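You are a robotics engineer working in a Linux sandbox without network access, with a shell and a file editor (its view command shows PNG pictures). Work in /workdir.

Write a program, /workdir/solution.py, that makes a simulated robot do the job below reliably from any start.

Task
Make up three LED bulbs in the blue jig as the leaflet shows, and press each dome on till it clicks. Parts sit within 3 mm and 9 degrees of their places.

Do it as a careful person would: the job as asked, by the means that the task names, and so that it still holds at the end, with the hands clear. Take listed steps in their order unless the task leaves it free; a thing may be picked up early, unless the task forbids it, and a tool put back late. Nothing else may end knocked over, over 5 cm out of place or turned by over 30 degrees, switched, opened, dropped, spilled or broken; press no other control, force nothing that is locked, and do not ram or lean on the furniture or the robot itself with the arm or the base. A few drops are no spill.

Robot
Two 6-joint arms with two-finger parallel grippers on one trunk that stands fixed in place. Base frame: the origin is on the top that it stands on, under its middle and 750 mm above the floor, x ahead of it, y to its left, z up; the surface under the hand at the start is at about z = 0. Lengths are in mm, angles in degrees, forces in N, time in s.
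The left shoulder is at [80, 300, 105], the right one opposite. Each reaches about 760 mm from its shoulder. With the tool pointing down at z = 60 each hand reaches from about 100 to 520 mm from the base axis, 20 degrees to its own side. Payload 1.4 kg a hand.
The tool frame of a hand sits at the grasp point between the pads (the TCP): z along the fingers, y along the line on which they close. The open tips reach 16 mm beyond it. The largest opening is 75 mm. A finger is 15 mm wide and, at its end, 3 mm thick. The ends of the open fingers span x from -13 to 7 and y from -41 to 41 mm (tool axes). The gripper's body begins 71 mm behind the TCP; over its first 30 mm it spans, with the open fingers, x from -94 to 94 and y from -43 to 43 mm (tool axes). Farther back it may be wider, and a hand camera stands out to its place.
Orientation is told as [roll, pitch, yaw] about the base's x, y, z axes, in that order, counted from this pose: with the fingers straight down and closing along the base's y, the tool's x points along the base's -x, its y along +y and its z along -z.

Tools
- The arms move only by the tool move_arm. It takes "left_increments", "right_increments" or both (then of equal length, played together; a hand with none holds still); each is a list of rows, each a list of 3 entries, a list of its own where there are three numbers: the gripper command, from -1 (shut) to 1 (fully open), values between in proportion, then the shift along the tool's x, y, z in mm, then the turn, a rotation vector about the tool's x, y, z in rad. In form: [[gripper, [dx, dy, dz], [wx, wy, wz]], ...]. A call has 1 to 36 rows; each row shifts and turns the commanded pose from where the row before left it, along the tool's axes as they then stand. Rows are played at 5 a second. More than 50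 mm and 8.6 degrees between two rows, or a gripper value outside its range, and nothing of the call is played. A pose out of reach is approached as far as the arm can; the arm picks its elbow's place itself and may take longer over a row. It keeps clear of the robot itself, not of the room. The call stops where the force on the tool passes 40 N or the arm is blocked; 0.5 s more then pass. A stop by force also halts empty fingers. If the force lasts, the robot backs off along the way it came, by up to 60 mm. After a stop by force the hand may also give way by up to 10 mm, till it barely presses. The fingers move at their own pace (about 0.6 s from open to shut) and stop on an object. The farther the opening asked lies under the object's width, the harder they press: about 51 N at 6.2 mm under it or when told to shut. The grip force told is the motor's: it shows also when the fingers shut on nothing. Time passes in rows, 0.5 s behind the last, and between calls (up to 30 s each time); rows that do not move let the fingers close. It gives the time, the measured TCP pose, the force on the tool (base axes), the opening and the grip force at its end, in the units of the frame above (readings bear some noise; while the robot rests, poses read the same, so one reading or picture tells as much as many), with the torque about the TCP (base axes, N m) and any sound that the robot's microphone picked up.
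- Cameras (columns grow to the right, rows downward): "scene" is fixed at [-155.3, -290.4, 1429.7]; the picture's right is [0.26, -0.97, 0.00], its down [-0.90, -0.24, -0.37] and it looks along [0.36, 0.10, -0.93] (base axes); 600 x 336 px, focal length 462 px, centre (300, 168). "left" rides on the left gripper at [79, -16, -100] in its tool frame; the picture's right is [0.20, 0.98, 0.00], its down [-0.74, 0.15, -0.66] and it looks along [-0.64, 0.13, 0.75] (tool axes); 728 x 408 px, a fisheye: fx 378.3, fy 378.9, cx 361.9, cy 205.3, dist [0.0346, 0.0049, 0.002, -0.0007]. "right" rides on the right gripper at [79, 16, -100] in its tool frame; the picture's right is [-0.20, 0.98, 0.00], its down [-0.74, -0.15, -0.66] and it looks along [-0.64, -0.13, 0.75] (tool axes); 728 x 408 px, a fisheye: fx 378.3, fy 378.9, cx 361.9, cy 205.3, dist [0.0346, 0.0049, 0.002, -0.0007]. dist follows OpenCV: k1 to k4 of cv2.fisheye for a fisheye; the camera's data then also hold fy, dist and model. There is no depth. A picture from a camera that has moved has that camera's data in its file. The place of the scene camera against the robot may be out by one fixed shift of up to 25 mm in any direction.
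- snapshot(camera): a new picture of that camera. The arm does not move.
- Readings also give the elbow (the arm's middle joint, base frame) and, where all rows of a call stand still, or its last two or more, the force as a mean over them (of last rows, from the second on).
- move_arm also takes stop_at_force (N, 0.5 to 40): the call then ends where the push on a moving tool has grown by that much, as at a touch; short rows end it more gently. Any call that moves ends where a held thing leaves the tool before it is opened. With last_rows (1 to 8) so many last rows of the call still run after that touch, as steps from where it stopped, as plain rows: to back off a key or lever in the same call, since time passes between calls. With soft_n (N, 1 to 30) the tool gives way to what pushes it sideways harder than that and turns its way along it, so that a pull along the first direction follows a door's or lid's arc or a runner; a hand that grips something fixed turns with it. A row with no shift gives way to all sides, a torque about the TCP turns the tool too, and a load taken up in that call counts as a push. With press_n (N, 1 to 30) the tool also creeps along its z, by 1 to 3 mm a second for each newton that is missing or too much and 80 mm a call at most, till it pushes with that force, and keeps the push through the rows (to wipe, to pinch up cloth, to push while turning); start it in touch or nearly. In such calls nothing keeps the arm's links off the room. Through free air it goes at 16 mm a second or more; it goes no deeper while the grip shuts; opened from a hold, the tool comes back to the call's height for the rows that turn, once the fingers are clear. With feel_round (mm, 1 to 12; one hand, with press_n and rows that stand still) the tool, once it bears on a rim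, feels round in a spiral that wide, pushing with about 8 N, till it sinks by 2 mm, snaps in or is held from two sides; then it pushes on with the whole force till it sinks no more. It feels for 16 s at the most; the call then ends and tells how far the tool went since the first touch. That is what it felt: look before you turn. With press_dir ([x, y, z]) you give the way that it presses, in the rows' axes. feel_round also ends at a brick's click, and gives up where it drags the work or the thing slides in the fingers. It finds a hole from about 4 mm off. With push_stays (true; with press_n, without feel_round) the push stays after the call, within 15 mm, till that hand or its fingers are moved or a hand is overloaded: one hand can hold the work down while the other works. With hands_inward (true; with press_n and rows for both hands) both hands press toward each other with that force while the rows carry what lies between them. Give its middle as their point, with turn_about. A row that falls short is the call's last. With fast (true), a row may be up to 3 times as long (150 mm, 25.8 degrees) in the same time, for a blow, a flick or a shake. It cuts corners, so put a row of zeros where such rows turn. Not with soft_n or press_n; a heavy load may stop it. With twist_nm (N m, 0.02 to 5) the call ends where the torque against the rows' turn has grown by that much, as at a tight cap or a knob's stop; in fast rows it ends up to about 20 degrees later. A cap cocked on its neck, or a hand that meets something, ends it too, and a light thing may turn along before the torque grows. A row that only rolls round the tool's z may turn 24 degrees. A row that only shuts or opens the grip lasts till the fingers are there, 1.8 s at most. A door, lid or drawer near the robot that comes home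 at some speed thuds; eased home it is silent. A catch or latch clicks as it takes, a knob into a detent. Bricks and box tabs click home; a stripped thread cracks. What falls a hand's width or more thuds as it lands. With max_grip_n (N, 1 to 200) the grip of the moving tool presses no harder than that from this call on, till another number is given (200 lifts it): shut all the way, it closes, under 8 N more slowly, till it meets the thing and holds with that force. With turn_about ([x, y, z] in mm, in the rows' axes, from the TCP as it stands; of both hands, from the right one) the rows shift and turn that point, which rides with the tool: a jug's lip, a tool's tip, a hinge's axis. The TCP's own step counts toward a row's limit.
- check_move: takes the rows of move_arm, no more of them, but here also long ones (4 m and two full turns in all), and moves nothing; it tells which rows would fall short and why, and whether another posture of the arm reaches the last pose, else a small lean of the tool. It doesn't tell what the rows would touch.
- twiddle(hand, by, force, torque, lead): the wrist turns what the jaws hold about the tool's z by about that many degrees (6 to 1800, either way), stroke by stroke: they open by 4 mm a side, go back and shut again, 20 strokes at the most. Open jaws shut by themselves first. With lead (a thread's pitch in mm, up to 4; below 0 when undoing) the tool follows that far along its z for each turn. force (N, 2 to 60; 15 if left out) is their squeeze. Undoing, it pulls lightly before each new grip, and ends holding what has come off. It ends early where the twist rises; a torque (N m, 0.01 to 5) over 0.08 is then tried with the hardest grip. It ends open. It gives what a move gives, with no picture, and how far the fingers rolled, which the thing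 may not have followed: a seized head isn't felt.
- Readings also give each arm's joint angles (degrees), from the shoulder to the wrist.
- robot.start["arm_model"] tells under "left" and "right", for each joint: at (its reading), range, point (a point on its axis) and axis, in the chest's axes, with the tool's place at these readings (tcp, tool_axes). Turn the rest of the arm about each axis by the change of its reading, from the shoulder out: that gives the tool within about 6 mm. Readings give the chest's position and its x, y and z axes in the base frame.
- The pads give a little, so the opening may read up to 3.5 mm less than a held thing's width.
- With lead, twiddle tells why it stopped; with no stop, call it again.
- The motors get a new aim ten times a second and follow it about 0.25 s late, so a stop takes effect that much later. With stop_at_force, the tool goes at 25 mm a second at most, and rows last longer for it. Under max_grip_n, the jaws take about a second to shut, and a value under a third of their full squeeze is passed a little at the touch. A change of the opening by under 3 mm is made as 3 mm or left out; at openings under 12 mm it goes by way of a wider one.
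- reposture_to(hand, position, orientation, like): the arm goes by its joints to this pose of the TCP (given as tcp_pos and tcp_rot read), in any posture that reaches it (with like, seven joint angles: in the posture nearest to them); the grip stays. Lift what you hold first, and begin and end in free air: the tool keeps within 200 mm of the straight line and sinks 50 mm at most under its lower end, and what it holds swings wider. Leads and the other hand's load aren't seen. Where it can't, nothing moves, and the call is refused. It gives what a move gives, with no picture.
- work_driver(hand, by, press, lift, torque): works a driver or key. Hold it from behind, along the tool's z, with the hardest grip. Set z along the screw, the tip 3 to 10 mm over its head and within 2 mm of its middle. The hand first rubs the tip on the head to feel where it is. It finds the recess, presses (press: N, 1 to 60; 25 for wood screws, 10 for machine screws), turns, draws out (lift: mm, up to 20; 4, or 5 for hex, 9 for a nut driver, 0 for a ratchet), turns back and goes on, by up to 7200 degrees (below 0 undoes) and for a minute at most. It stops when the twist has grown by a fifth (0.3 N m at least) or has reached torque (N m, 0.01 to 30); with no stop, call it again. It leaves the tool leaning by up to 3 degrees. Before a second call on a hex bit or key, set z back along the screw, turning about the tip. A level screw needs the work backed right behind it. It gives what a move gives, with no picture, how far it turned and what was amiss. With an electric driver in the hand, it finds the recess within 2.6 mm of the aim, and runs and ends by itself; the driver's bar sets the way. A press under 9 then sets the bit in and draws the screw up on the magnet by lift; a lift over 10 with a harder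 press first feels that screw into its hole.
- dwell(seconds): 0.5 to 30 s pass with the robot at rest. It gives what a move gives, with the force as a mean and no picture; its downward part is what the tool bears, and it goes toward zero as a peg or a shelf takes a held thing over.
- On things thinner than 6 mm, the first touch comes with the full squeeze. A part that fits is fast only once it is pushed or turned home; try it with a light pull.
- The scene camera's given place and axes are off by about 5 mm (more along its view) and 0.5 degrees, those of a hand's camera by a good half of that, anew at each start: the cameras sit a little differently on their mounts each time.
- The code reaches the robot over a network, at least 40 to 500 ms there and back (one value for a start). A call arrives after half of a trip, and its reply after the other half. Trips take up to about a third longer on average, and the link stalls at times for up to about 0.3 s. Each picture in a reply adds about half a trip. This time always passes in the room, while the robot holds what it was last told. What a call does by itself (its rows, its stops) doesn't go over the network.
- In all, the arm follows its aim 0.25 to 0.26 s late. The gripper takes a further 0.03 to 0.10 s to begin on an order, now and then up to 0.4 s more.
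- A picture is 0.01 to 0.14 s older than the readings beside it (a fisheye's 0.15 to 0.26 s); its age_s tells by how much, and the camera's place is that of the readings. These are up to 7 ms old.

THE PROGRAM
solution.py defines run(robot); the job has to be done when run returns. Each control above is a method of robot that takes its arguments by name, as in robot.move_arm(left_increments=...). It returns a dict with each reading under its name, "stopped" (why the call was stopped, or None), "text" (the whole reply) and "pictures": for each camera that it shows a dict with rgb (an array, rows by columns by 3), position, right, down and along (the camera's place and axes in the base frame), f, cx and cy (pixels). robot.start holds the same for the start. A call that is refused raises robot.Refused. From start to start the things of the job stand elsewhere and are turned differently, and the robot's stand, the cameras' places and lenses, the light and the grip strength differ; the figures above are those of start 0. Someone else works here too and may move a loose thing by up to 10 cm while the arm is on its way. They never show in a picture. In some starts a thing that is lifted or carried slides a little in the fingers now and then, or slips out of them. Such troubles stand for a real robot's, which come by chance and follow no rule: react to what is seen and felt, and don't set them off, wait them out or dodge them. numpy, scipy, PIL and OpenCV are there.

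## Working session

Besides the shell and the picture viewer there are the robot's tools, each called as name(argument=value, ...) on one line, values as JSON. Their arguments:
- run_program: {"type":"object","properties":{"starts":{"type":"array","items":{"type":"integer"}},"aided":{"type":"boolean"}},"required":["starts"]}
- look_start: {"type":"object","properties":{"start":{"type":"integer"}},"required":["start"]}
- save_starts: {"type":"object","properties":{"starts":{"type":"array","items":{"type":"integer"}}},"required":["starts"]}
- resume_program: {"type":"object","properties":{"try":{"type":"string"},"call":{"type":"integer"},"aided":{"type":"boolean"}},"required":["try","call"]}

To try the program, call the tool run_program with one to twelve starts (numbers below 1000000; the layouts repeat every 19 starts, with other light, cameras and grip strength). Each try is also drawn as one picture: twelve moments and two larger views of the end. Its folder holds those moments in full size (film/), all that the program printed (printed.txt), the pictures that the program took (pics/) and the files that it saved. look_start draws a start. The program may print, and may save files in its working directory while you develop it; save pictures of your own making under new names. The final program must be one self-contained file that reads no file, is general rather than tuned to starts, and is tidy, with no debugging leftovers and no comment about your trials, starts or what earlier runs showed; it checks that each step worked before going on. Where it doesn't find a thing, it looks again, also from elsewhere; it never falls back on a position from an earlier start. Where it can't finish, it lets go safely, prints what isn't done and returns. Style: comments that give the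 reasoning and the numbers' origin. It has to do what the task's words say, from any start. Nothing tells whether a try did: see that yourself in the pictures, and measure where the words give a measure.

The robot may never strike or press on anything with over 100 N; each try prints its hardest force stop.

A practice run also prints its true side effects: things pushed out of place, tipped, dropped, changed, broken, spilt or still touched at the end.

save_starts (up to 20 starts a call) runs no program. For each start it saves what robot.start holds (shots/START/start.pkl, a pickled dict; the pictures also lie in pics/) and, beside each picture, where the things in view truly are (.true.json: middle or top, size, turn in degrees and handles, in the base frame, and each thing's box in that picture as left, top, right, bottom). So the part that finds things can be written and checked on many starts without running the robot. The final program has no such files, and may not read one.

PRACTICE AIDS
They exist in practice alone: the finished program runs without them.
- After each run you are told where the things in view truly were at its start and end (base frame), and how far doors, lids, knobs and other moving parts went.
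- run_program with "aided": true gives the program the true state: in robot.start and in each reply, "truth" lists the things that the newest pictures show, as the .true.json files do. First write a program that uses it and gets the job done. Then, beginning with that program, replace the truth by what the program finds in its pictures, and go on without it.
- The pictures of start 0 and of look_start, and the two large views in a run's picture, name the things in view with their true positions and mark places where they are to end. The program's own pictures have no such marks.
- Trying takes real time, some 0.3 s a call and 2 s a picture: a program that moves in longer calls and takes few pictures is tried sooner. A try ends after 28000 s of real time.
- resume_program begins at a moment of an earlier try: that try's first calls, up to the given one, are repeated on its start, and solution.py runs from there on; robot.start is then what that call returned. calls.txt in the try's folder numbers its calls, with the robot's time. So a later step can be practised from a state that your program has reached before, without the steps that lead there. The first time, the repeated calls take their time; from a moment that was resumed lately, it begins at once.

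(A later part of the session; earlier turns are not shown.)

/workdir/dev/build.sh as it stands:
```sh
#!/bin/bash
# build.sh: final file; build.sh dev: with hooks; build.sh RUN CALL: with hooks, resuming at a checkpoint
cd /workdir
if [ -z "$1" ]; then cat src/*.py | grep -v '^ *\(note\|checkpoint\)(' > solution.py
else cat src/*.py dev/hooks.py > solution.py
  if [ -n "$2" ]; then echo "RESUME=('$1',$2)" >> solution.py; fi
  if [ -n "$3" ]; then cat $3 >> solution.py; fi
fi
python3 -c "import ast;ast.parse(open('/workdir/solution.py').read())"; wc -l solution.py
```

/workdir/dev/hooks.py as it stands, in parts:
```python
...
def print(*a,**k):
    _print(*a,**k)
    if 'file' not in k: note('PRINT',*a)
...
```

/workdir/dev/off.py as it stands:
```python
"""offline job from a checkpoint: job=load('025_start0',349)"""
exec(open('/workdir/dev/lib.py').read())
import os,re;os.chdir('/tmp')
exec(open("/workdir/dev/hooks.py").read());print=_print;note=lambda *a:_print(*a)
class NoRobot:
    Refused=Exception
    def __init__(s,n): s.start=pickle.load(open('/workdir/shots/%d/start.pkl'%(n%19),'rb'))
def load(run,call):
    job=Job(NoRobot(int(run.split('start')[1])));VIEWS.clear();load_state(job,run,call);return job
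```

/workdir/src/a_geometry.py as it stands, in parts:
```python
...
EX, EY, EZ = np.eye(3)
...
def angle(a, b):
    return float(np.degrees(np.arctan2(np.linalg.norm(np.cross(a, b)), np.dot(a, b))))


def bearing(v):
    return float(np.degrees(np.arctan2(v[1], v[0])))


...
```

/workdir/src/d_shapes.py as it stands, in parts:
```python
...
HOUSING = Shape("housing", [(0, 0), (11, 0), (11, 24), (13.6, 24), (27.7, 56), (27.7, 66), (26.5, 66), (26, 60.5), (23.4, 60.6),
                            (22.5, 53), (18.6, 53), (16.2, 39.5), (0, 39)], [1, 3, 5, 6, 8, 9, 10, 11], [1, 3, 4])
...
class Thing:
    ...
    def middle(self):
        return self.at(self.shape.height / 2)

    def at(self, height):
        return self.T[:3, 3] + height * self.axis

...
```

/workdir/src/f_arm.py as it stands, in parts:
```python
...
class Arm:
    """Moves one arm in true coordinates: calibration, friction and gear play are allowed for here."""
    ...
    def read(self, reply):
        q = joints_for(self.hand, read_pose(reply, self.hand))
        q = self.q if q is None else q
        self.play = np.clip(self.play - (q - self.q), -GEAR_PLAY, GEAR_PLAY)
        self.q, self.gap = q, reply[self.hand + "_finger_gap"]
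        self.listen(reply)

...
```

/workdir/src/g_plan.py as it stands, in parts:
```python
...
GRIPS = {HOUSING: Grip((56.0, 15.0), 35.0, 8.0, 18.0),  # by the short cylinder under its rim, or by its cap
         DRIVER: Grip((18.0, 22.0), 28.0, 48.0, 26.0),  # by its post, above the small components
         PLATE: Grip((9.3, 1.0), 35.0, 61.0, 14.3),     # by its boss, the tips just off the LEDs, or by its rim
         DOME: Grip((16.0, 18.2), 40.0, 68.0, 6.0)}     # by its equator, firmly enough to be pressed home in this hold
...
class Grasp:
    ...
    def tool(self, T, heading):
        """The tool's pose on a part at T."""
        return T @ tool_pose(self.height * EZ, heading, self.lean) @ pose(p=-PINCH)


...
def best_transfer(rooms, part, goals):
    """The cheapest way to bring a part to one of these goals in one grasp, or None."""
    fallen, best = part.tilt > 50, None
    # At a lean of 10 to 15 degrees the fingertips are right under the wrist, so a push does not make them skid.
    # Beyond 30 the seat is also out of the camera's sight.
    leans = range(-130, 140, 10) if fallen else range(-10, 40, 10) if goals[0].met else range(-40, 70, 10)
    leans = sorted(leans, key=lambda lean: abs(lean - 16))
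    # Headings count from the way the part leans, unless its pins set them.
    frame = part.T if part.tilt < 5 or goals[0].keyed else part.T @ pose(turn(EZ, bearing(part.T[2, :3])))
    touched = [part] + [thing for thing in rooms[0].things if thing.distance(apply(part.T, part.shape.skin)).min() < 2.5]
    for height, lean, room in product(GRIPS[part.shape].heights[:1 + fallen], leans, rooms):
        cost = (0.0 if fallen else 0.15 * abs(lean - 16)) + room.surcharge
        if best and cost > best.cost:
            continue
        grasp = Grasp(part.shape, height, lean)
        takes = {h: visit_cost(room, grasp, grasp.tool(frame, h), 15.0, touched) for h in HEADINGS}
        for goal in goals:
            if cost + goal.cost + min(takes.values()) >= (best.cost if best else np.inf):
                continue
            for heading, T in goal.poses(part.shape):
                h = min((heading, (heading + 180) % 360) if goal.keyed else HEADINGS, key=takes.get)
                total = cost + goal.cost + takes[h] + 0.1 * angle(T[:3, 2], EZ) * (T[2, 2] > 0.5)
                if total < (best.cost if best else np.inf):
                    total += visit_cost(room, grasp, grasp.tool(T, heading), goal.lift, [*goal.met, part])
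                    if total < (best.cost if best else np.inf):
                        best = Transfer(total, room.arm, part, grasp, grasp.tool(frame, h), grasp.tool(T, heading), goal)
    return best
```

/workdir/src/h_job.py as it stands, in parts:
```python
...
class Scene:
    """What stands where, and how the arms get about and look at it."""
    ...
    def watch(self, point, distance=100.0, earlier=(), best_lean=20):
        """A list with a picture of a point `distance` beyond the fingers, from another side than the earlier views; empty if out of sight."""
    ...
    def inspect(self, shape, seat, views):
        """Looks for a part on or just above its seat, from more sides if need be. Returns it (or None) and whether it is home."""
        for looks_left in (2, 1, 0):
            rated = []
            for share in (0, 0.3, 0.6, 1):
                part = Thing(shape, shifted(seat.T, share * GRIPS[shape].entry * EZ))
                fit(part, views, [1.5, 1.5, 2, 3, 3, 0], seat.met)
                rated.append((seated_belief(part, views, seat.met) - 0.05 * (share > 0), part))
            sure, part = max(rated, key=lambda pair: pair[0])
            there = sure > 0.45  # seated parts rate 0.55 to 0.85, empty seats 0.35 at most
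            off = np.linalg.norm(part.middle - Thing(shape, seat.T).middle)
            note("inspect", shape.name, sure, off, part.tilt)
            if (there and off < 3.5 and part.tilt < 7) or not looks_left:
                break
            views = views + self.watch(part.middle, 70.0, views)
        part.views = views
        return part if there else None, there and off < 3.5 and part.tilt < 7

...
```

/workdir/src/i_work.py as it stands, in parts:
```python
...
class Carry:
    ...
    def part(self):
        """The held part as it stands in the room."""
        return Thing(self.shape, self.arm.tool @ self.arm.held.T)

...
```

```bash
cd /workdir && sed -i 's/there = sure > 0.45  # seated parts rate 0.55 to 0.85, empty seats 0.35 at most/there = sure > 0.4  # seated parts rate 0.45 to 0.85, empty seats 0.35 at most/' src/h_job.py && python3 dev/brief.py 031_start25 40 75 | cut -c1-400 | head -30; cat > dev/t31.py <<'EOF'
exec(open('/workdir/dev/off.py').read())
job=load('031_start25',52);sc=job.scene
class FV:
    def __init__(s,T): s.eye=T[:3,3]
    def shows(s,p,b=4): return True
def sw(self,st,pace=0): self.q=self.command=np.array(st[-1]);
Arm.swing=sw
def lk(self,arm):
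    T=arm.tool@arm.calibration.mount;return FV(T)
Scene.look=lk
for h in [p for p in sc.loose if p.shape is HOUSING]:
    print(h.middle,[(int(bearing(v.eye-h.at(5))),int(np.linalg.norm(v.eye-h.at(5)))) for v in h.views if v.shows(h.at(5))])
    vs=list(h.views)
    for k in range(4):
        t=time.time();w=sc.watch(h.at(5),100.,vs,30);vs+=w
        d=w[0].eye-h.at(5);print('  ',int(bearing(d)),int(np.linalg.norm(d)),int(angle(d,EZ)),'%.1fs'%(time.time()-t))
print([(t.shape.name,t.middle.round()) for t in sc.bench.stands])
EOF
python3 dev/t31.py
```

```text
[52 v24] found ho [459. 222. 45.] t1 0.84 ho [234. 38. 45.] t0 0.80 ho [307. 266. 33.] t0 0.74 dr [431. 79. 26.] t0 0.86 dr [466. -236. 26.] t0 0.86 dr [459. 134. 26.] t1 0.84 la [305. -400. 26.] t0 0.84 la [305. -550. 26.] t0 0.82 la [305. -475. 26.] t0 0.77 do [326. -645. 31.] t22 0.84 do [421. -343. 36.] t0 0.81 do [219. -504
[52 v24] pins -63.01 0.04 
[54 v25] pins -63.01 0.04 
[56 v26] pins -63.01 0.04 
[58 v27] pins -63.01 0.04 
[60 v28] pins -63.01 0.04 
[62 v29] pins -63.01 0.04 
[62 v29] PLAN housing left 5.93 lean 30 h 56.0 [306.56 265.82 33.13] 0.33 -> [314.55 -95.14 40.] 0.0 
    v30 take[-0.39 -0.13 -0.06 -0.18 0.38 -0.] 0.69 gap54.2 v31 h(-0.3,0.9,0.4,0°|0.78,0.80) n[-0.02 0.29] [0.82] 0(0.5,0.6,14.3) 0(1.2,-0.7,11.3)
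[459.19 222.    45.11] [(-110, 798), (-112, 687), (-109, 618), (-132, 565), (-131, 484), (-126, 447), (-126, 493), (164, 323), (168, 403), (147, 373), (150, 300), (-152, 340), (-170, 424), (-157, 380), (-150, 346), (-129, 324), (-166, 331), (-152, 257)]
   68 227 25 0.7s
   126 226 40 0.1s
   -173 227 40 0.1s
   -81 227 25 0.1s
[234.45  37.99  45.31] [(-95, 579), (-93, 473), (-85, 419), (-123, 323), (-112, 271), (112, 352), (93, 412), (84, 357), (136, 286), (130, 243)]
   35 227 40 0.2s
   -170 227 25 0.1s
   96 227 40 0.1s
   156 227 40 0.1s
[306.56 265.82  33.13] [(-99, 804), (-98, 692), (-94, 633), (-115, 525), (-109, 456), (-101, 434), (172, 296), (129, 283), (-113, 298), (-152, 328), (-92, 321), (-138, 245), (-73, 255)]
   68 227 25 0.2s
   -170 227 25 0.4s
   159 227 25 0.1s
   99 227 25 0.1s
[('pedestal', array([ 305., -400.,   16.])), ('pedestal', array([ 305., -475.,   16.])), ('pedestal', array([ 305., -550.,   16.])), ('cup', array([305.,  25.,  24.])), ('cup', array([304., 100.,  24.])), ('cup', array([304., 175.,  24.]))]
```

```bash
cd /workdir && dev/build.sh dev
```

```text
1865 solution.py
```

run_program(starts=[44,23,34,36,31,37], aided=true)

```text
start 44: the program ran to its end; ended at 878 s after 401 calls; force stops 0; side effects: none; picture: runs/032_start44/film.png
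truly, at the start (base frame, mm): bulb housing middle [234.0, 38.0, 45.0], turned 91.0 degrees; green driver board middle [465.0, -236.0, 26.0], turned -112.0 degrees; yellow-dotted lamp plate middle [304.0, -400.0, 26.0], turned -90.0 degrees; bulb housing middle [458.0, 221.0, 45.0], turned -110.0 degrees; green driver board middle [430.0, 79.0, 26.0], turned 86.0 degrees; yellow-dotted lamp plate middle [304.0, -475.0, 26.0], turned -90.0 degrees; bulb housing middle [306.0, 265.0, 33.0], turned 53.0 degrees; green driver board middle [458.0, 134.0, 26.0], turned -149.0 degrees; yellow-dotted lamp plate middle [304.0, -550.0, 26.0], turned -90.0 degrees; opal dome middle [420.0, -343.0, 35.0], turned -151.0 degrees; opal dome middle [325.0, -645.0, 30.0], turned 126.0 degrees; opal dome middle [218.0, -504.0, 35.0], turned 39.0 degrees; bulb job board middle [359.0, -190.0, 19.0], turned -90.0 degrees; blue bulb jig middle [314.0, -190.0, 35.0], turned -90.0 degrees; bulb leaflet middle [626.0, -201.0, 133.0], turned -91.0 degrees
truly, at the end (base frame, mm): bulb housing middle [314.0, -190.0, 73.0], turned 93.0 degrees; green driver board middle [313.0, -285.0, 94.0], turned -131.0 degrees; yellow-dotted lamp plate middle [315.0, -190.0, 99.0], turned -69.0 degrees; bulb housing middle [314.0, -285.0, 73.0], turned -88.0 degrees; green driver board middle [314.0, -190.0, 94.0], turned 56.0 degrees; yellow-dotted lamp plate middle [315.0, -95.0, 99.0], turned -31.0 degrees; bulb housing middle [314.0, -95.0, 73.0], turned 87.0 degrees; green driver board middle [314.0, -95.0, 94.0], turned 176.0 degrees; yellow-dotted lamp plate middle [313.0, -285.0, 99.0], turned -46.0 degrees; opal dome middle [314.0, -95.0, 123.0], turned -124.0 degrees; opal dome middle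 [314.0, -190.0, 123.0], turned -162.0 degrees; opal dome middle [314.0, -285.0, 123.0], turned 83.0 degrees; blue bulb jig middle [314.0, -190.0, 35.0], turned -90.0 degrees; bulb job board middle [359.0, -190.0, 19.0], turned -90.0 degrees; bulb leaflet middle [626.0, -201.0, 133.0], turned -91.0 degrees
Setback: the driver board is not where it was

start 23: the program ran to its end; ended at 722 s after 346 calls; force stops 0; side effects: none; picture: runs/032_start23/film.png
truly, at the start (base frame, mm): bulb housing middle [211.0, 81.0, 45.0], turned 84.0 degrees; green driver board middle [401.0, -36.0, 26.0], turned 97.0 degrees; yellow-dotted lamp plate middle [304.0, -400.0, 26.0], turned -90.0 degrees; bulb housing middle [478.0, 124.0, 45.0], turned -172.0 degrees; green driver board middle [429.0, 51.0, 26.0], turned 167.0 degrees; yellow-dotted lamp plate middle [304.0, -475.0, 26.0], turned -90.0 degrees; bulb housing middle [330.0, 246.0, 45.0], turned 91.0 degrees; green driver board middle [481.0, 194.0, 26.0], turned 175.0 degrees; yellow-dotted lamp plate middle [304.0, -550.0, 26.0], turned -90.0 degrees; opal dome middle [425.0, -330.0, 35.0], turned 152.0 degrees; opal dome middle [447.0, -463.0, 35.0], turned 104.0 degrees; opal dome middle [444.0, -582.0, 35.0], turned -72.0 degrees; blue bulb jig middle [314.0, -190.0, 35.0], turned -90.0 degrees; bulb job board middle [359.0, -190.0, 19.0], turned -90.0 degrees; new armature middle [219.0, -910.0, 78.0], turned -90.0 degrees; wooden armature block middle [219.0, -910.0, 12.0], turned -90.0 degrees
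truly, at the end (base frame, mm): bulb housing middle [314.0, -190.0, 73.0], turned 90.0 degrees; green driver board middle [314.0, -190.0, 94.0], turned 114.0 degrees; yellow-dotted lamp plate middle [315.0, -95.0, 99.0], turned -36.0 degrees; bulb housing middle [314.0, -285.0, 73.0], turned 93.0 degrees; green driver board middle [314.0, -286.0, 94.0], turned 145.0 degrees; yellow-dotted lamp plate middle [315.0, -190.0, 99.0], turned -45.0 degrees; bulb housing middle [314.0, -95.0, 73.0], turned 92.0 degrees; green driver board middle [314.0, -95.0, 94.0], turned 139.0 degrees; yellow-dotted lamp plate middle [315.0, -286.0, 99.0], turned -43.0 degrees; opal dome middle [314.0, -95.0, 123.0], turned 137.0 degrees; opal dome middle [314.0, -190.0, 123.0], turned 150.0 degrees; opal dome middle [314.0, -285.0, 123.0], turned -25.0 degrees; blue bulb jig middle [314.0, -190.0, 35.0], turned -90.0 degrees; bulb job board middle [359.0, -190.0, 19.0], turned -90.0 degrees; bulb leaflet middle [629.0, -186.0, 133.0], turned -91.0 degrees

start 34: the program ran to its end; ended at 914 s after 357 calls; force stops 0; side effects: none; picture: runs/032_start34/film.png
truly, at the start (base frame, mm): bulb housing middle [286.0, 382.0, 19.0], turned 169.0 degrees; green driver board middle [472.0, 71.0, 26.0], turned -78.0 degrees; yellow-dotted lamp plate middle [304.0, -300.0, 26.0], turned -90.0 degrees; bulb housing middle [325.0, 251.0, 45.0], turned 159.0 degrees; green driver board middle [264.0, 186.0, 26.0], turned -175.0 degrees; yellow-dotted lamp plate middle [304.0, -375.0, 26.0], turned -90.0 degrees; bulb housing middle [408.0, 340.0, 45.0], turned -98.0 degrees; green driver board middle [489.0, 186.0, 26.0], turned -94.0 degrees; yellow-dotted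 lamp plate middle [304.0, -450.0, 26.0], turned -90.0 degrees; opal dome middle [457.0, -312.0, 35.0], turned 38.0 degrees; opal dome middle [235.0, -331.0, 35.0], turned -105.0 degrees; opal dome middle [482.0, -421.0, 35.0], turned 161.0 degrees; bulb job board middle [359.0, -90.0, 19.0], turned -90.0 degrees; blue bulb jig middle [314.0, -90.0, 35.0], turned -90.0 degrees; bulb leaflet middle [628.0, -49.0, 133.0], turned -92.0 degrees
truly, at the end (base frame, mm): bulb housing middle [314.0, -185.0, 73.0], turned 94.0 degrees; green driver board middle [314.0, -186.0, 94.0], turned -107.0 degrees; yellow-dotted lamp plate middle [314.0, -91.0, 99.0], turned -60.0 degrees; bulb housing middle [314.0, -90.0, 73.0], turned 89.0 degrees; green driver board middle [314.0, 5.0, 94.0], turned 123.0 degrees; yellow-dotted lamp plate middle [314.0, 5.0, 99.0], turned -23.0 degrees; bulb housing middle [314.0, 5.0, 73.0], turned -89.0 degrees; green driver board middle [314.0, -90.0, 94.0], turned -124.0 degrees; yellow-dotted lamp plate middle [313.0, -186.0, 99.0], turned -38.0 degrees; opal dome middle [314.0, -90.0, 123.0], turned 82.0 degrees; opal dome middle [314.0, -185.0, 123.0], turned -30.0 degrees; opal dome middle [314.0, 5.0, 123.0], turned -140.0 degrees; blue bulb jig middle [314.0, -90.0, 35.0], turned -90.0 degrees; bulb job board middle [359.0, -90.0, 19.0], turned -90.0 degrees
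Setback: the fingers missed the housing

start 36: the program ran to its end; ended at 697 s after 309 calls; force stops 0; side effects: none; picture: runs/032_start36/film.png
truly, at the start (base frame, mm): bulb housing middle [164.0, 63.0, 45.0], turned -64.0 degrees; green driver board middle [389.0, 191.0, 26.0], turned -45.0 degrees; yellow-dotted lamp plate middle [254.0, -200.0, 26.0], turned -90.0 degrees; bulb housing middle [177.0, 224.0, 45.0], turned 178.0 degrees; green driver board middle [346.0, 248.0, 26.0], turned -29.0 degrees; yellow-dotted lamp plate middle [254.0, -275.0, 26.0], turned -90.0 degrees; bulb housing middle [333.0, 465.0, 33.0], turned 167.0 degrees; green driver board middle [252.0, 448.0, 26.0], turned 16.0 degrees; yellow-dotted lamp plate middle [254.0, -350.0, 26.0], turned -90.0 degrees; opal dome middle [371.0, -57.0, 35.0], turned -172.0 degrees; opal dome middle [282.0, -423.0, 35.0], turned -102.0 degrees; opal dome middle [178.0, -238.0, 35.0], turned -169.0 degrees; bulb job board middle [309.0, 10.0, 19.0], turned -90.0 degrees; bulb leaflet middle [582.0, 22.0, 133.0], turned -91.0 degrees; blue bulb jig middle [264.0, 10.0, 35.0], turned -90.0 degrees
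truly, at the end (base frame, mm): bulb housing middle [264.0, -85.0, 73.0], turned -93.0 degrees; bulb housing middle [264.0, 10.0, 73.0], turned 87.0 degrees; bulb housing middle [264.0, 105.0, 73.0], turned 89.0 degrees; opal dome middle [264.0, 105.0, 123.0], turned -143.0 degrees; opal dome middle [264.0, 10.0, 123.0], turned -12.0 degrees; opal dome middle [264.0, -85.0, 123.0], turned 10.0 degrees; blue bulb jig middle [264.0, 10.0, 35.0], turned -90.0 degrees; bulb job board middle [309.0, 10.0, 19.0], turned -90.0 degrees; bulb leaflet middle [582.0, 22.0, 133.0], turned -91.0 degrees; new armature middle [169.0, -710.0, 78.0], turned -90.0 degrees

start 31: the program ran to its end; ended at 886 s after 389 calls; force stops 0; side effects: none; picture: runs/032_start31/film.png
truly, at the start (base frame, mm): bulb housing middle [221.0, 170.0, 45.0], turned -162.0 degrees; green driver board middle [460.0, -93.0, 26.0], turned -80.0 degrees; yellow-dotted lamp plate middle [304.0, -400.0, 26.0], turned -90.0 degrees; bulb housing middle [205.0, -121.0, 45.0], turned 117.0 degrees; green driver board middle [395.0, 282.0, 9.0], turned -178.0 degrees; yellow-dotted lamp plate middle [304.0, -475.0, 26.0], turned -90.0 degrees; bulb housing middle [445.0, 110.0, 45.0], turned -150.0 degrees; green driver board middle [242.0, 45.0, 26.0], turned 68.0 degrees; yellow-dotted lamp plate middle [304.0, -550.0, 26.0], turned -90.0 degrees; opal dome middle [463.0, -242.0, 35.0], turned -149.0 degrees; opal dome middle [408.0, -423.0, 35.0], turned -168.0 degrees; opal dome middle [467.0, -536.0, 35.0], turned -133.0 degrees; bulb job board middle [359.0, -190.0, 19.0], turned -90.0 degrees; blue bulb jig middle [314.0, -190.0, 35.0], turned -90.0 degrees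; bulb leaflet middle [621.0, -190.0, 133.0], turned -90.0 degrees
truly, at the end (base frame, mm): bulb housing middle [314.0, -285.0, 73.0], turned 89.0 degrees; bulb housing middle [314.0, -190.0, 73.0], turned 91.0 degrees; green driver board middle [314.0, -190.0, 94.0], turned 75.0 degrees; bulb housing middle [314.0, -95.0, 73.0], turned 93.0 degrees; opal dome middle [314.0, -285.0, 123.0], turned 152.0 degrees; opal dome middle [314.0, -95.0, 123.0], turned -106.0 degrees; opal dome middle [314.0, -190.0, 123.0], turned -71.0 degrees; blue bulb jig middle [314.0, -190.0, 35.0], turned -90.0 degrees; bulb job board middle [359.0, -190.0, 19.0], turned -90.0 degrees; bulb leaflet middle [621.0, -190.0, 133.0], turned -90.0 degrees
Setback: the housing is not where it was

start 37: the program ran to its end; ended at 745 s after 350 calls; force stops 0; side effects: none; picture: runs/032_start37/film.png
truly, at the start (base frame, mm): bulb housing middle [454.0, 147.0, 45.0], turned 149.0 degrees; green driver board middle [392.0, -153.0, 26.0], turned -180.0 degrees; yellow-dotted lamp plate middle [304.0, -350.0, 26.0], turned -90.0 degrees; green driver board middle [231.0, -45.0, 26.0], turned 109.0 degrees; yellow-dotted lamp plate middle [304.0, -425.0, 26.0], turned -90.0 degrees; bulb housing middle [241.0, 214.0, 45.0], turned 170.0 degrees; green driver board middle [303.0, 314.0, 19.0], turned 12.0 degrees; yellow-dotted lamp plate middle [304.0, -500.0, 26.0], turned -90.0 degrees; opal dome middle [469.0, -208.0, 35.0], turned 43.0 degrees; opal dome middle [369.0, -599.0, 29.0], turned -159.0 degrees; opal dome middle [465.0, -516.0, 35.0], turned 136.0 degrees; blue bulb jig middle [314.0, -140.0, 35.0], turned -90.0 degrees; bulb job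 board middle [359.0, -140.0, 19.0], turned -90.0 degrees; new armature middle [219.0, -860.0, 78.0], turned -90.0 degrees; wooden armature block middle [219.0, -860.0, 12.0], turned -90.0 degrees
truly, at the end (base frame, mm): bulb housing middle [314.0, -140.0, 73.0], turned 89.0 degrees; bulb housing middle [314.0, -235.0, 73.0], turned -90.0 degrees; bulb housing middle [314.0, -45.0, 73.0], turned 93.0 degrees; opal dome middle [314.0, -45.0, 123.0], turned 30.0 degrees; opal dome middle [314.0, -235.0, 123.0], turned -85.0 degrees; opal dome middle [314.0, -140.0, 123.0], turned -163.0 degrees; blue bulb jig middle [314.0, -140.0, 35.0], turned -90.0 degrees; bulb job board middle [359.0, -140.0, 19.0], turned -90.0 degrees; bulb leaflet middle [630.0, -133.0, 133.0], turned -91.0 degrees
```

```bash
cd /workdir; for s in 34 31; do echo == $s; python3 dev/brief.py 032_start$s | cut -c1-330; done
```

```text
== 34
[52 v24] found ho [416. 339. 45.] t0 0.72 ho [332. 250. 45.] t0 0.66 dr [270. 185. 26.] t0 0.83 dr [478. 68. 26.] t1 0.79 dr [496. 184. 26.] t1 0.73 la [306. -376. 26.] t0 0.83 la [306. -301. 26.] t0 0.82 la [305. -451. 26.] t0 0.80 do [459. -314. 36.] t1 0.83 do [237. -331. 35.] t0 0.80 do [483. -423. 36.] t1 0.79 ho [294. 382.
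[52 v24] pins 81.99 0.64 
[52 v24] PLAN housing left 5.52 lean 20 h 56.0 [416.02 338.93 45.28] 0.79 -> [318.71 3.74 40.] 0.0 
    v25 take[-0.63 0.07 -0.28 0.08 0.95 -0.] 0.7 gap54.3 v26 h(-0.9,-1.6,0.2,0°|0.79,0.78) n[-0.19 0.27] [0.83] 0(-0.0,0.2,14.3) 0(-0.1,-0.2,6.5) 0(0.5,-0.6,0.8) v27 insp 0.78 1.04 0.28
[70 v27] pins -20.97 1.11 
[70 v27] PLAN housing left 3.55 lean 30 h 56.0 [332.03 250.38 45.01] 0.67 -> [317.87 -91.25 40.] 0.0 
    v28 take[-0. -0.27 -0.02 -0.44 0.31 -0.] 0.76 gap54.0 v29 h(-0.4,1.3,0.4,0°|0.80,0.80) n[0.03 0.41] [] 0(-0.2,-0.0,15.3) 0(1.0,-0.1,8.5) 0(0.8,-0.6,1.8) v30 insp 0.73 0.88 0.17
[89 v30] PLAN housing left 4.95 lean 100 h 15.0 [293.98 381.96 19.14] 72.46 -> [226.18 -163.11 23.19] 74.0 
    v31 take[-1. 0.59 -0.51 0.8 0.04 -0.15] 0.71 gap25.4
[96 v31] PRINT Setback: the fingers missed the housing 
[101 v32] spot housing [293.9 382.32 22.] [293. 382. 20.] t74 0.88 
[105 v34] confirm housing 0.84 [293.61 382.6 19.78] 73.55 
[105 v34] PLAN housing left 5.7 lean 100 h 56.0 [293.61 382.6 19.78] 73.55 -> [421.31 30.14 23.19] 74.0 
    v35 take[-0.52 0.52 -0.47 0.37 0.02 -0.06] 1.08 gap54.3 v36 h(-0.6,-0.1,0.3,0°|0.76,0.78)
[120 v37] spot housing [444.52 8.54 31.44] [447. 12. 31.] t73 1.06 
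[125 v39] confirm housing 0.88 [446.66 12.01 31.38] 73.51 
[125 v39] PLAN housing right 13.95 lean -60 h 56.0 [446.66 12.01 31.38] 73.51 -> [442.89 -92.29 12.] 0.0 
    v40 take[-0.61 0.2 -0.36 -0.07 0.05 0.28] 0.79 gap54.0 v41 h(-0.7,-0.1,0.5,0°|0.37,0.38)
[140 v42] spot housing [442.94 -92.1 44.65] 
[142 v43] spot housing [442.94 -92.1 22.] [443. -91. 44.] t0 0.54 
[147 v45] confirm housing 0.65 [443.02 -91.31 44.79] 1.09 
[147 v45] pins -48.08 0.36 
[147 v45] PLAN housing right 4.34 lean 20 h 56.0 [443.02 -91.31 44.79] 1.09 -> [317.09 -186.18 40.] 0.0 
    v46 take[-0.03 1.31 -0.54 1.07 0.23 0.] 0.75 gap53.7 v47 h(-1.3,0.1,0.3,-0°|0.79,0.75) n[-0.29 -0.04] [0.9] 0(-0.7,0.1,15.0) 0(0.7,-0.4,7.6) 0(0.5,-0.0,0.2) v48 insp 0.72 0.9 0.42
[167 v48] PLAN driver board left 6.26 lean 20 h 18.0 [270.3 185.5 25.91] 0.45 -> [318.71 3.74 80.] 0.0 
    v49 take[0.37 0.09 -0.52 0.17 -0.69 -0.] 0.71 gap8.9 v50 h(-0.3,-0.1,0.4,-1°|0.83,0.86) n[-0.02 -0.46] [0.67] 0(-1.4,2.0,25.5) 0(-0.3,1.3,15.9) 0(-1.4,1.2,5.9) 0(0.8,-0.7,-0.0) v51 insp 0.69 1.39 0.54
[187 v51] PLAN driver board left 2.67 lean 30 h 18.0 [495.8 183.71 25.64] 1.25 -> [317.87 -91.25 80.] 0.0 
    v52 take[0.2 -0.23 -0.24 -0.91 -0.19 -0.02] 0.64 gap8.9 v53 h(-0.3,-0.1,0.4,-1°|0.69,0.72) n[0.78 0.27] [0.65] 0(-1.1,-0.2,20.7) 0(-1.1,0.2,10.9) 0(-1.6,0.3,1.7) v54 insp 0.54 1.09 0.36
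[206 v54] PLAN driver board right 7.39 lean 30 h 18.0 [477.54 68.47 25.75] 1.19 -> [317.09 -186.18 80.] 0.0 
    v55 take[0.22 0.71 -0.43 1.12 0.26 0.02] 0.72 gap8.9 v56 h(-1.1,-0.2,-0.0,-1°|0.78,0.79) n[0.5 -0.31] [0.67] 0(-0.2,-0.6,25.0) 0(-1.9,-1.1,16.0) 0(-1.2,-0.8,8.0) 0(-0.3,-0.5,2.3) v57 insp 0.55 0.85 0.64
[229 v57] PLAN lamp plate right 1.31 lean 20 h 9.3 [305.01 -450.68 25.79] 0.29 -> [317.09 -186.18 93.] 0.0 
    v58 take[-0.12 -0.12 0.11 -0.02 -0.05 -0.] 0.66 gap15.9 v59 h(-0.4,0.0,0.6,0°|0.73,0.74) n[0.22 -0.34] [0.66] 0(-0.9,-1.2,13.4) 0(-1.7,-1.3,5.4) 0(-0.5,-0.8,0.2) v60 insp 0.59 0.52 1.01
[247 v60] PLAN lamp plate right 1.49 lean 20 h 9.3 [305.56 -375.84 25.85] 0.73 -> [318.71 3.74 93.] 0.0 
    v61 take[-0.09 -0. 0.07 0.19 0.23 -0.] 0.68 gap15.9 v62 h(0.1,-0.1,0.3,-1°|0.74,0.74) n[0.16 0.36] [0.67] 0(0.2,0.0,13.4) 0(-1.1,-0.1,4.0) 0(-0.6,-0.8,0.0) v63 insp 0.62 0.58 0.75
[266 v63] PLAN lamp plate right 1.52 lean 20 h 9.3 [306.18 -300.94 25.93] 0.53 -> [317.87 -91.25 93.] 0.0 
    v64 take[-0.32 -0.14 0.26 0.58 -0.11 0.01] 0.76 gap17.0 v65 h(-0.0,-0.1,0.4,-0°|0.66,0.69) n[0.21 -0.11] [0.71] 0(-1.5,-0.9,14.1) 0(-1.5,-0.1,8.1) 0(-1.4,-1.1,0.7) v66 insp 0.54 0.59 1.46
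[284 v66] PLAN dome right 0.86 lean 20 h 16.0 [482.74 -423.32 35.59] 1.36 -> [318.71 3.74 100.] 0.0 
    v67 take[-0.46 0.19 0.2 -0.34 0.13 -0.01] 0.56 gap55.6 v68 h(-1.0,-0.1,0.6,0°|0.56,0.63) n[0.36 0.26] [0.63] 0(-0.1,0.3,3.5) 0(0.9,0.7,1.5) p5 p8 p11 p14 p17 SNAP p20 v69 insp 0.79 1.08 1.24
[312 v69] PLAN dome right 2.7 lean 20 h 16.0 [236.96 -331.31 35.43] 0.63 -> [317.09 -186.18 100.] 0.0 
    v70 take[-0.8 0.24 -0.62 -0.27 0.15 -0.] 0.73 gap55.4 v71 h(-0.7,0.1,1.0,0°|0.66,0.66) n[0.35 -0.63] [0.62] 0(-1.1,-1.2,5.1) 0(-0.4,-0.6,2.7) p5 p8 SNAP p11 v72 insp 0.8 0.71 0.59
[333 v72] PLAN dome right 1.13 lean 20 h 16.0 [458.83 -314.4 35.57] 1.57 -> [317.87 -91.25 100.] 0.0 
    v73 take[-0.2 -0.26 0.05 -0.72 -0.02 -0.01] 0.55 gap55.4 v74 h(-0.5,0.1,0.6,0°|0.60,0.66) n[0.41 0.2] [0.63] 0(-0.6,-0.6,5.7) 0(-0.4,0.5,1.4) p5 p8 p11 p14 SNAP p17 v75 insp 0.81 0.78 1.7
== 31
[52 v24] found ho [448. 121. 45.] t1 0.88 ho [214. -116. 45.] t0 0.86 ho [222. 175. 45.] t0 0.77 dr [246. 51. 26.] t0 0.88 dr [468. -82. 25.] t1 0.80 la [324. -542. 26.] t0 0.85 la [320. -393. 26.] t0 0.85 la [323. -467. 26.] t0 0.81 do [486. -524. 36.] t2 0.86 do [475. -230. 35.] t1 0.79 do [425. -413. 36.] t1 0.78 dr [393. 293
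[52 v24] pins 20.97 0.31 
[52 v24] PLAN housing right 4.73 lean 30 h 56.0 [221.83 175.3 45.01] 0.38 -> [327.24 -277.33 40.] 0.0 
    v25 take[-0.28 -0.17 0.22 0.15 0.05 -0.] 0.79 gap54.0 v26 h(-1.6,0.3,0.7,-1°|0.89,0.89) n[-0.42 0.33] [0.93] 0(-1.2,0.9,17.1) 0(2.6,-0.2,11.0) 0(2.4,-0.4,4.9) 0(2.7,-0.4,2.1) v27 insp 0.81 1.0 0.32
[71 v27] pins 29.98 0.78 
[71 v27] PLAN housing left 8.89 lean 30 h 56.0 [447.93 121.44 45.25] 1.24 -> [322.04 -87.42 40.] 0.0 
    v28 take[0.88 -0.43 -0. -0.09 0.32 -0.] 0.01
[79 v30] confirm housing 0.0 [441.43 115.4 48.29] 7.33 
[79 v30] PRINT Setback: the housing is not where it was 
[85 v31] spot housing [447.93 121.44 22.] [412. 39. 32.] t73 1.06 
[90 v33] confirm housing 0.9 [411.51 38.48 31.76] 73.73 
[90 v33] pins -62.98 0.11 
[92 v34] pins -62.98 0.29 
[92 v34] PLAN housing right 0.97 lean 20 h 56.0 [213.82 -116.4 45.16] 0.62 -> [324.69 -182.4 40.] 0.0 
    v35 take[0.5 0.93 -1.09 0.56 0.19 0.] 0.74 gap54.0 v36 h(-0.3,0.2,0.2,1°|0.80,0.80) n[-0.38 -0.36] [0.85] 0(-1.1,-0.6,16.7) 0(0.7,0.6,10.0) 0(1.0,0.1,2.9) v37 insp 0.77 0.71 0.15
[110 v37] PLAN housing right 7.24 lean -50 h 56.0 [411.51 38.48 31.76] 73.73 -> [405.51 -30.11 12.] 0.0 
    v38 take[0.9 1.06 -0.58 0.15 -0.17 -0.4] 0.68 gap53.5 v39 h(-1.9,0.2,-0.6,-1°|0.34,0.35)
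[125 v40] spot housing [405.55 -29.62 43.83] 
[127 v41] spot housing [405.55 -29.62 22.] [405. -30. 45.] t0 0.62 
[132 v43] confirm housing 0.86 [405.41 -30.28 44.87] 0.9 
[132 v43] pins 47.88 0.43 
[132 v43] PLAN housing right 4.67 lean 20 h 56.0 [405.41 -30.28 44.87] 0.9 -> [322.04 -87.42 40.] 0.0 
    v44 take[-0.17 0.66 -0.48 0.8 0.7 -0.] 0.8 gap54.2 v45 h(-1.3,0.1,0.1,-0°|0.78,0.78) n[-0.37 -0.37] [0.91] 0(0.3,-0.1,16.0) 0(1.0,0.1,8.0) 0(0.8,0.5,1.0) v46 insp 0.82 0.99 0.19
[152 v46] PLAN driver board right 2.79 lean 20 h 18.0 [468.45 -81.52 25.39] 1.36 -> [322.04 -87.42 80.] 0.0 
    v47 take[-0.14 1.07 -0.72 1.92 0.48 0.05] 0.84 gap8.5 v48 h(0.4,-0.0,0.4,-1°|0.80,0.80) n[0.31 0.32] [0.69] 0(-0.4,-1.7,24.7) 0(-0.9,-1.6,14.9) 0(0.3,-0.7,5.4) 0(1.3,0.9,1.1) v49 insp 0.69 0.8 0.29
[171 v49] PLAN driver board right 1.17 lean 20 h 18.0 [246.29 50.74 25.51] 0.61 -> [327.24 -277.33 80.] 0.0 
    v50 take[0.39 0.46 -0.45 0.2 -0.57 -0.01] 0.75 gap9.0 v51 h(-0.5,-0.0,0.2,-1°|0.79,0.84) n[-0.05 0.27] [0.77] 0(-1.9,1.4,23.3) 0(-1.0,1.0,16.6) 0(-1.2,0.4,9.0) 0(-0.2,0.1,2.4) v52 insp 0.67 0.79 0.3
[190 v52] PLAN driver board left 9.07 lean 110 h 18.0 [392.98 292.58 9.39] 115.47 -> [257.71 -31.24 27.09] 113.0 
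    v53 take[0.01 -0.12 -0.38 0.21 0.31 0.67] 0.8 gap8.5 v54 h(-1.0,0.3,1.1,1°|0.00,0.78)
[207 v55] spot driver board [245.02 -34.06 20.01] [244. -34. 19.] t114 0.77 
[212 v57] confirm driver board 0.74 [246.06 -33.84 21.73] 111.88 
[212 v57] PLAN driver board right 15.36 lean -70 h 18.0 [246.06 -33.84 21.73] 111.88 -> [247.01 -232.08 17.34] 20.0 
    v58 take[-1.17 -0.17 -0.37 0.26 -0.93 -0.02] 0.69 gap9.0 v59 h(-0.7,-0.1,-0.3,1°|0.00,0.00)
[227 v60] spot driver board [251.87 -234.76 30.91] [250. -234. 24.] t2 0.75 [247. -232. 22.] t114 0.51 
[231 v62] confirm driver board 0.77 [249.36 -233.43 25.39] 0.09 
[231 v62] PLAN driver board right 4.93 lean 30 h 18.0 [249.36 -233.43 25.39] 0.09 -> [324.69 -182.4 80.] 0.0 
    v63 take[0.75 -0.35 -0.4 -0.74 -1.62 -0.] 0.69 gap8.8 v64 h(-0.3,-0.0,0.1,-1°|0.72,0.72) n[0.28 0.03] [0.78] 0(-1.4,-0.7,24.9) 0(-1.5,-0.9,15.7) 0(-1.9,-0.9,7.1) 0(-0.4,-0.0,0.1) v65 insp 0.55 0.84 1.95
[250 v65] PLAN lamp plate right 1.38 lean 20 h 9.3 [324.48 -542.42 25.73] 0.68 -> [324.69 -182.4 93.] 0.0 
    v66 take[-0. -0.01 0.14 0.09 0.06 -0.] 0.7 gap17.0 v67 h(-0.3,0.0,-0.2,-0°|0.70,0.71) n[0.3 0.18] [0.69] 0(-1.1,-1.5,13.0) 0(-0.7,-0.8,4.8) 0(-1.3,-0.8,-0.0) v68 insp 0.56 0.37 0.24
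[268 v68] PLAN lamp plate right 1.16 lean 20 h 9.3 [322.54 -467.46 25.73] 0.53 -> [322.04 -87.42 93.] 0.0 
    v69 take[-0.07 0.05 0.07 0.05 0.1 -0.] 0.73 gap16.2 v70 h(-0.3,-0.0,0.5,-0°|0.73,0.74) n[0.67 0.45] [0.68] 0(-0.4,-1.2,12.4) 0(-0.8,-0.9,3.9) 0(0.4,0.5,0.8) v71 insp 0.6 1.58 0.24
[286 v71] PLAN lamp plate right 1.32 lean 20 h 9.3 [320.42 -392.55 25.96] 0.65 -> [327.24 -277.33 93.] 0.0 
    v72 take[0.05 -0.11 -0.11 0.73 -0.1 0.] 0.71 gap15.8 v73 h(1.8,0.0,3.6,0°|0.19,0.77) n[0.1 -0.04] [0.73] 0(-0.3,-0.4,13.2) 0(-0.7,0.1,6.8) 0(-0.8,-0.5,0.5) v74 insp 0.59 3.48 0.24
[304 v74] PLAN dome right 1.0 lean 20 h 16.0 [486.34 -523.99 35.79] 2.53 -> [324.69 -182.4 100.] 0.0 
    v75 take[-0.3 0.37 0.18 -0.61 0.26 -0.02] 0.55 gap55.0 v76 h(-1.7,0.1,1.1,0°|0.72,0.77) n[0.48 0.22] [0.67] 0(0.2,-1.1,5.0) 0(2.5,-2.1,4.3) 1(-2.3,-1.7,4.9) 2(-0.2,1.1,3.7) 2(0.1,0.6,1.6) p5 p8 p11 p14 SNAP p17 v77 insp 0.86 0.71 1.37
[335 v77] PLAN dome right 0.84 lean 20 h 16.0 [424.57 -412.63 35.63] 1.72 -> [322.04 -87.42 100.] 0.0 
    v78 take[-0.21 0.12 -0.04 -0.31 0.17 -0.01] 0.65 gap55.5 v79 h(-1.1,0.0,0.6,0°|0.57,0.60) n[0.81 0.49] [0.67] 0(-1.1,-0.4,3.6) 0(-0.5,0.5,1.4) p5 p8 p11 p14 SNAP p17 v80 insp 0.8 0.99 0.25
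[359 v80] PLAN dome right 3.1 lean 20 h 16.0 [475.03 -230.37 35.49] 1.66 -> [327.24 -277.33 100.] 0.0 
    v81 take[0.11 0.17 -0.19 0.3 -0.36 0.01] 0.67 gap55.5 v82 h(-0.8,0.2,0.6,0°|0.67,0.69) n[0.04 0.21] [0.68] 0(-1.5,-0.6,5.3) 0(-1.5,-0.4,3.6) 1(-1.5,-2.5,3.9) 2(0.7,0.1,3.3) 2(2.8,-0.0,2.1) p5 p8 p11 p14 SNAP p17 v83 insp 0.73 0.69 0.47
```

```bash
cd /workdir && python3 - <<'EOF'
def sub(f,a,b):
    s=open(f).read();assert s.count(a)==1,(f,a,s.count(a));open(f,'w').write(s.replace(a,b))
G='src/g_plan.py'
sub(G,'''    for height, lean, room in product(GRIPS[part.shape].heights[:1 + fallen], leans, rooms):
        cost = (0.0 if fallen else 0.15 * abs(lean - 16)) + room.surcharge
''','''    heights = GRIPS[part.shape].heights[:1 + fallen]
    for height, lean, room in product(heights, leans, rooms):
        cost = (8 * heights.index(height) if fallen else 0.15 * abs(lean - 16)) + room.surcharge
''')
EOF
dev/build.sh dev; df -h /workdir | tail -1; du -sh runs
```

```text
1866 solution.py
/dev/vda        252G  4.0G   78G   5% /
2.3G	runs
```

run_program(starts=[41,26,28,29,30,32,33,35,38,39,43,46], aided=true)

```text
start 41: the simulator could not run this start; take another

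start 26: the simulator could not run this start; take another

start 28: the simulator could not run this start; take another

start 29: the simulator could not run this start; take another

start 30: the program ran to its end; ended at 761 s after 335 calls; force stops 0; side effects: none; picture: runs/033_start30/film.png
truly, at the start (base frame, mm): bulb housing middle [213.0, -216.0, 45.0], turned 16.0 degrees; green driver board middle [449.0, 0.0, 26.0], turned 7.0 degrees; yellow-dotted lamp plate middle [304.0, -400.0, 26.0], turned -90.0 degrees; bulb housing middle [211.0, 46.0, 45.0], turned 93.0 degrees; green driver board middle [381.0, 56.0, 26.0], turned 40.0 degrees; yellow-dotted lamp plate middle [304.0, -475.0, 26.0], turned -90.0 degrees; bulb housing middle [330.0, 204.0, 45.0], turned -163.0 degrees; green driver board middle [472.0, 77.0, 26.0], turned -136.0 degrees; yellow-dotted lamp plate middle [304.0, -550.0, 26.0], turned -90.0 degrees; opal dome middle [460.0, -342.0, 35.0], turned 166.0 degrees; opal dome middle [216.0, -319.0, 35.0], turned -166.0 degrees; opal dome middle [497.0, -519.0, 35.0], turned -102.0 degrees; bulb job board middle [359.0, -190.0, 19.0], turned -90.0 degrees; blue bulb jig middle [314.0, -190.0, 35.0], turned -90.0 degrees; bulb leaflet middle [621.0, -190.0, 133.0], turned -90.0 degrees
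truly, at the end (base frame, mm): bulb housing middle [314.0, -95.0, 73.0], turned 91.0 degrees; green driver board middle [314.0, -191.0, 94.0], turned 17.0 degrees; yellow-dotted lamp plate middle [314.0, -191.0, 99.0], turned -35.0 degrees; bulb housing middle [314.0, -190.0, 73.0], turned 93.0 degrees; green driver board middle [314.0, -95.0, 94.0], turned 40.0 degrees; yellow-dotted lamp plate middle [315.0, -95.0, 99.0], turned -22.0 degrees; bulb housing middle [314.0, -285.0, 73.0], turned 87.0 degrees; green driver board middle [313.0, -285.0, 94.0], turned 176.0 degrees; yellow-dotted lamp plate middle [313.0, -285.0, 99.0], turned -49.0 degrees; opal dome middle [314.0, -95.0, 123.0], turned -164.0 degrees; opal dome middle [314.0, -190.0, 123.0], turned -63.0 degrees; opal dome middle [314.0, -285.0, 123.0], turned -72.0 degrees; blue bulb jig middle [314.0, -190.0, 35.0], turned -90.0 degrees; bulb job board middle [359.0, -190.0, 19.0], turned -90.0 degrees; bulb leaflet middle [621.0, -190.0, 133.0], turned -90.0 degrees

start 32: the simulator could not run this start; take another

start 33: the simulator could not run this start; take another

start 35: the simulator could not run this start; take another

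start 38: the simulator could not run this start; take another

start 39: the simulator could not run this start; take another

start 43: the simulator could not run this start; take another

start 46: the simulator could not run this start; take another
```

```bash
cd /workdir; ls -d runs/033*; for d in runs/033*; do echo "$d: $(ls $d | tr '\n' ' ')"; [ -f $d/log.txt ] && tail -n 2 $d/log.txt | cut -c1-200; done; free -m; ps aux --sort=-rss | head -5 | cut -c1-200; dmesg 2>/dev/null | tail -5
```

```text
runs/033_start26
runs/033_start28
runs/033_start29
runs/033_start30
runs/033_start32
runs/033_start33
runs/033_start35
runs/033_start38
runs/033_start39
runs/033_start41
runs/033_start43
runs/033_start46
runs/033_start26: log.txt pics printed.txt solution.py 
[52 v24] calibrated [-0.66  0.61  0.38  0.45 -0.74  2.07  0.06  1.77 -1.39  0.14 -0.95  0.    1.84  1.86 -7.18  0.02  0.08 -0.04] [ 0.48  0.86  0.22 -0.38  0.45  0.62 -0.06 -1.77 -3.02  0.14 -1.34  0.
runs/033_start28: log.txt pics printed.txt solution.py 
[52 v24] calibrated [ 0.65  0.59  0.27 -1.57  1.16  1.76 -0.04  0.18 -0.86 -0.05 -0.99 -0.    1.27  3.79  2.06  0.09  0.01 -0.08] [-0.3   0.46  0.18 -0.66  0.51  1.81  0.04 -0.18 -2.42  0.03 -0.88 -0.
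runs/033_start29: log.txt pics printed.txt solution.py 
[52 v24] calibrated [ 1.02  1.21 -0.55 -3.53 -1.   -1.16 -0.1   1.6  -0.08  0.26 -1.09 -0.    1.42  5.    5.36  0.1  -0.01 -0.08] [-1.79  0.62  0.67 -1.34 -0.78  5.07  0.1  -1.6  -3.33  0.1  -1.35 -0.
runs/033_start30: calls.txt film film.png log.txt pics printed.txt solution.py views.pkl 
[334 v69] inspect dome 0.83 1.01 0.68
[334 v69] CHECKPOINT 334 cpu 103 sim None
runs/033_start32: log.txt pics printed.txt solution.py 
runs/033_start33: log.txt pics printed.txt solution.py 
runs/033_start35: log.txt pics printed.txt solution.py 
runs/033_start38: log.txt pics printed.txt solution.py 
[52 v24] calibrated [ 1.67  0.54  0.31 -1.82 -3.14 -5.87 -0.16  3.59 -1.    0.21 -1.09 -0.   -0.67  3.2   1.47 -0.08  0.16  0.21] [-2.29  0.34  1.22  4.13 -0.24  3.24  0.16 -3.59 -3.84 -0.01 -0.85 -0.
runs/033_start39: log.txt pics printed.txt solution.py 
[52 v24] calibrated [-0.23  0.37  0.7   1.23  0.71 -0.66  0.07 -2.44 -0.09  0.07 -0.7   0.   -0.79  2.99 -1.95 -0.05 -0.1  -0.05] [ 1.48  0.99  0.78  0.38  3.69 -3.6  -0.07  2.44 -2.98 -0.02 -1.8   0.
runs/033_start41: log.txt pics printed.txt solution.py 
runs/033_start43: log.txt pics printed.txt solution.py 
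[52 v24] calibrated [-1.34  0.55  0.76  3.07 -0.78 -0.73  0.11  1.68 -1.28  0.33 -0.88  0.   -0.65  3.48 -3.54  0.12 -0.13 -0.08] [ 0.86  0.23  0.44  0.48 -1.17  0.76 -0.11 -1.68 -3.13  0.06 -0.81  0.
runs/033_start46: log.txt pics printed.txt solution.py 
[52 v24] calibrated [ 0.57  0.67  0.09 -3.32 -1.26 -3.37 -0.04 -0.14 -1.21  0.07 -1.05 -0.    2.73  0.61  4.91 -0.19  0.27  0.14] [-0.5  -0.01  0.19 -1.08  1.32 -0.4   0.04  0.14 -1.99  0.17 -0.54 -0.
               total        used        free      shared  buff/cache   available
Mem:            3984         286        3790          13          62        3698
Swap:              0           0           0
USER       PID %CPU %MEM    VSZ   RSS TTY      STAT START   TIME COMMAND
root         1  0.2  0.3  66360 14172 ?        S<Ll  2026   1:49 /process_api --firecracker-init --addr 0.0.0.0:2024 --max-ws-buffer-size 32768 --block-local-connections --log-vsock-port 5002 --contro
agent    24873  0.0  0.1   7112  4236 ?        R    09:06   0:00 ps aux --sort=-rss
agent      450  0.0  0.0   6388  3592 ?        Ss    2026   0:00 bash /dev/fd/3
```

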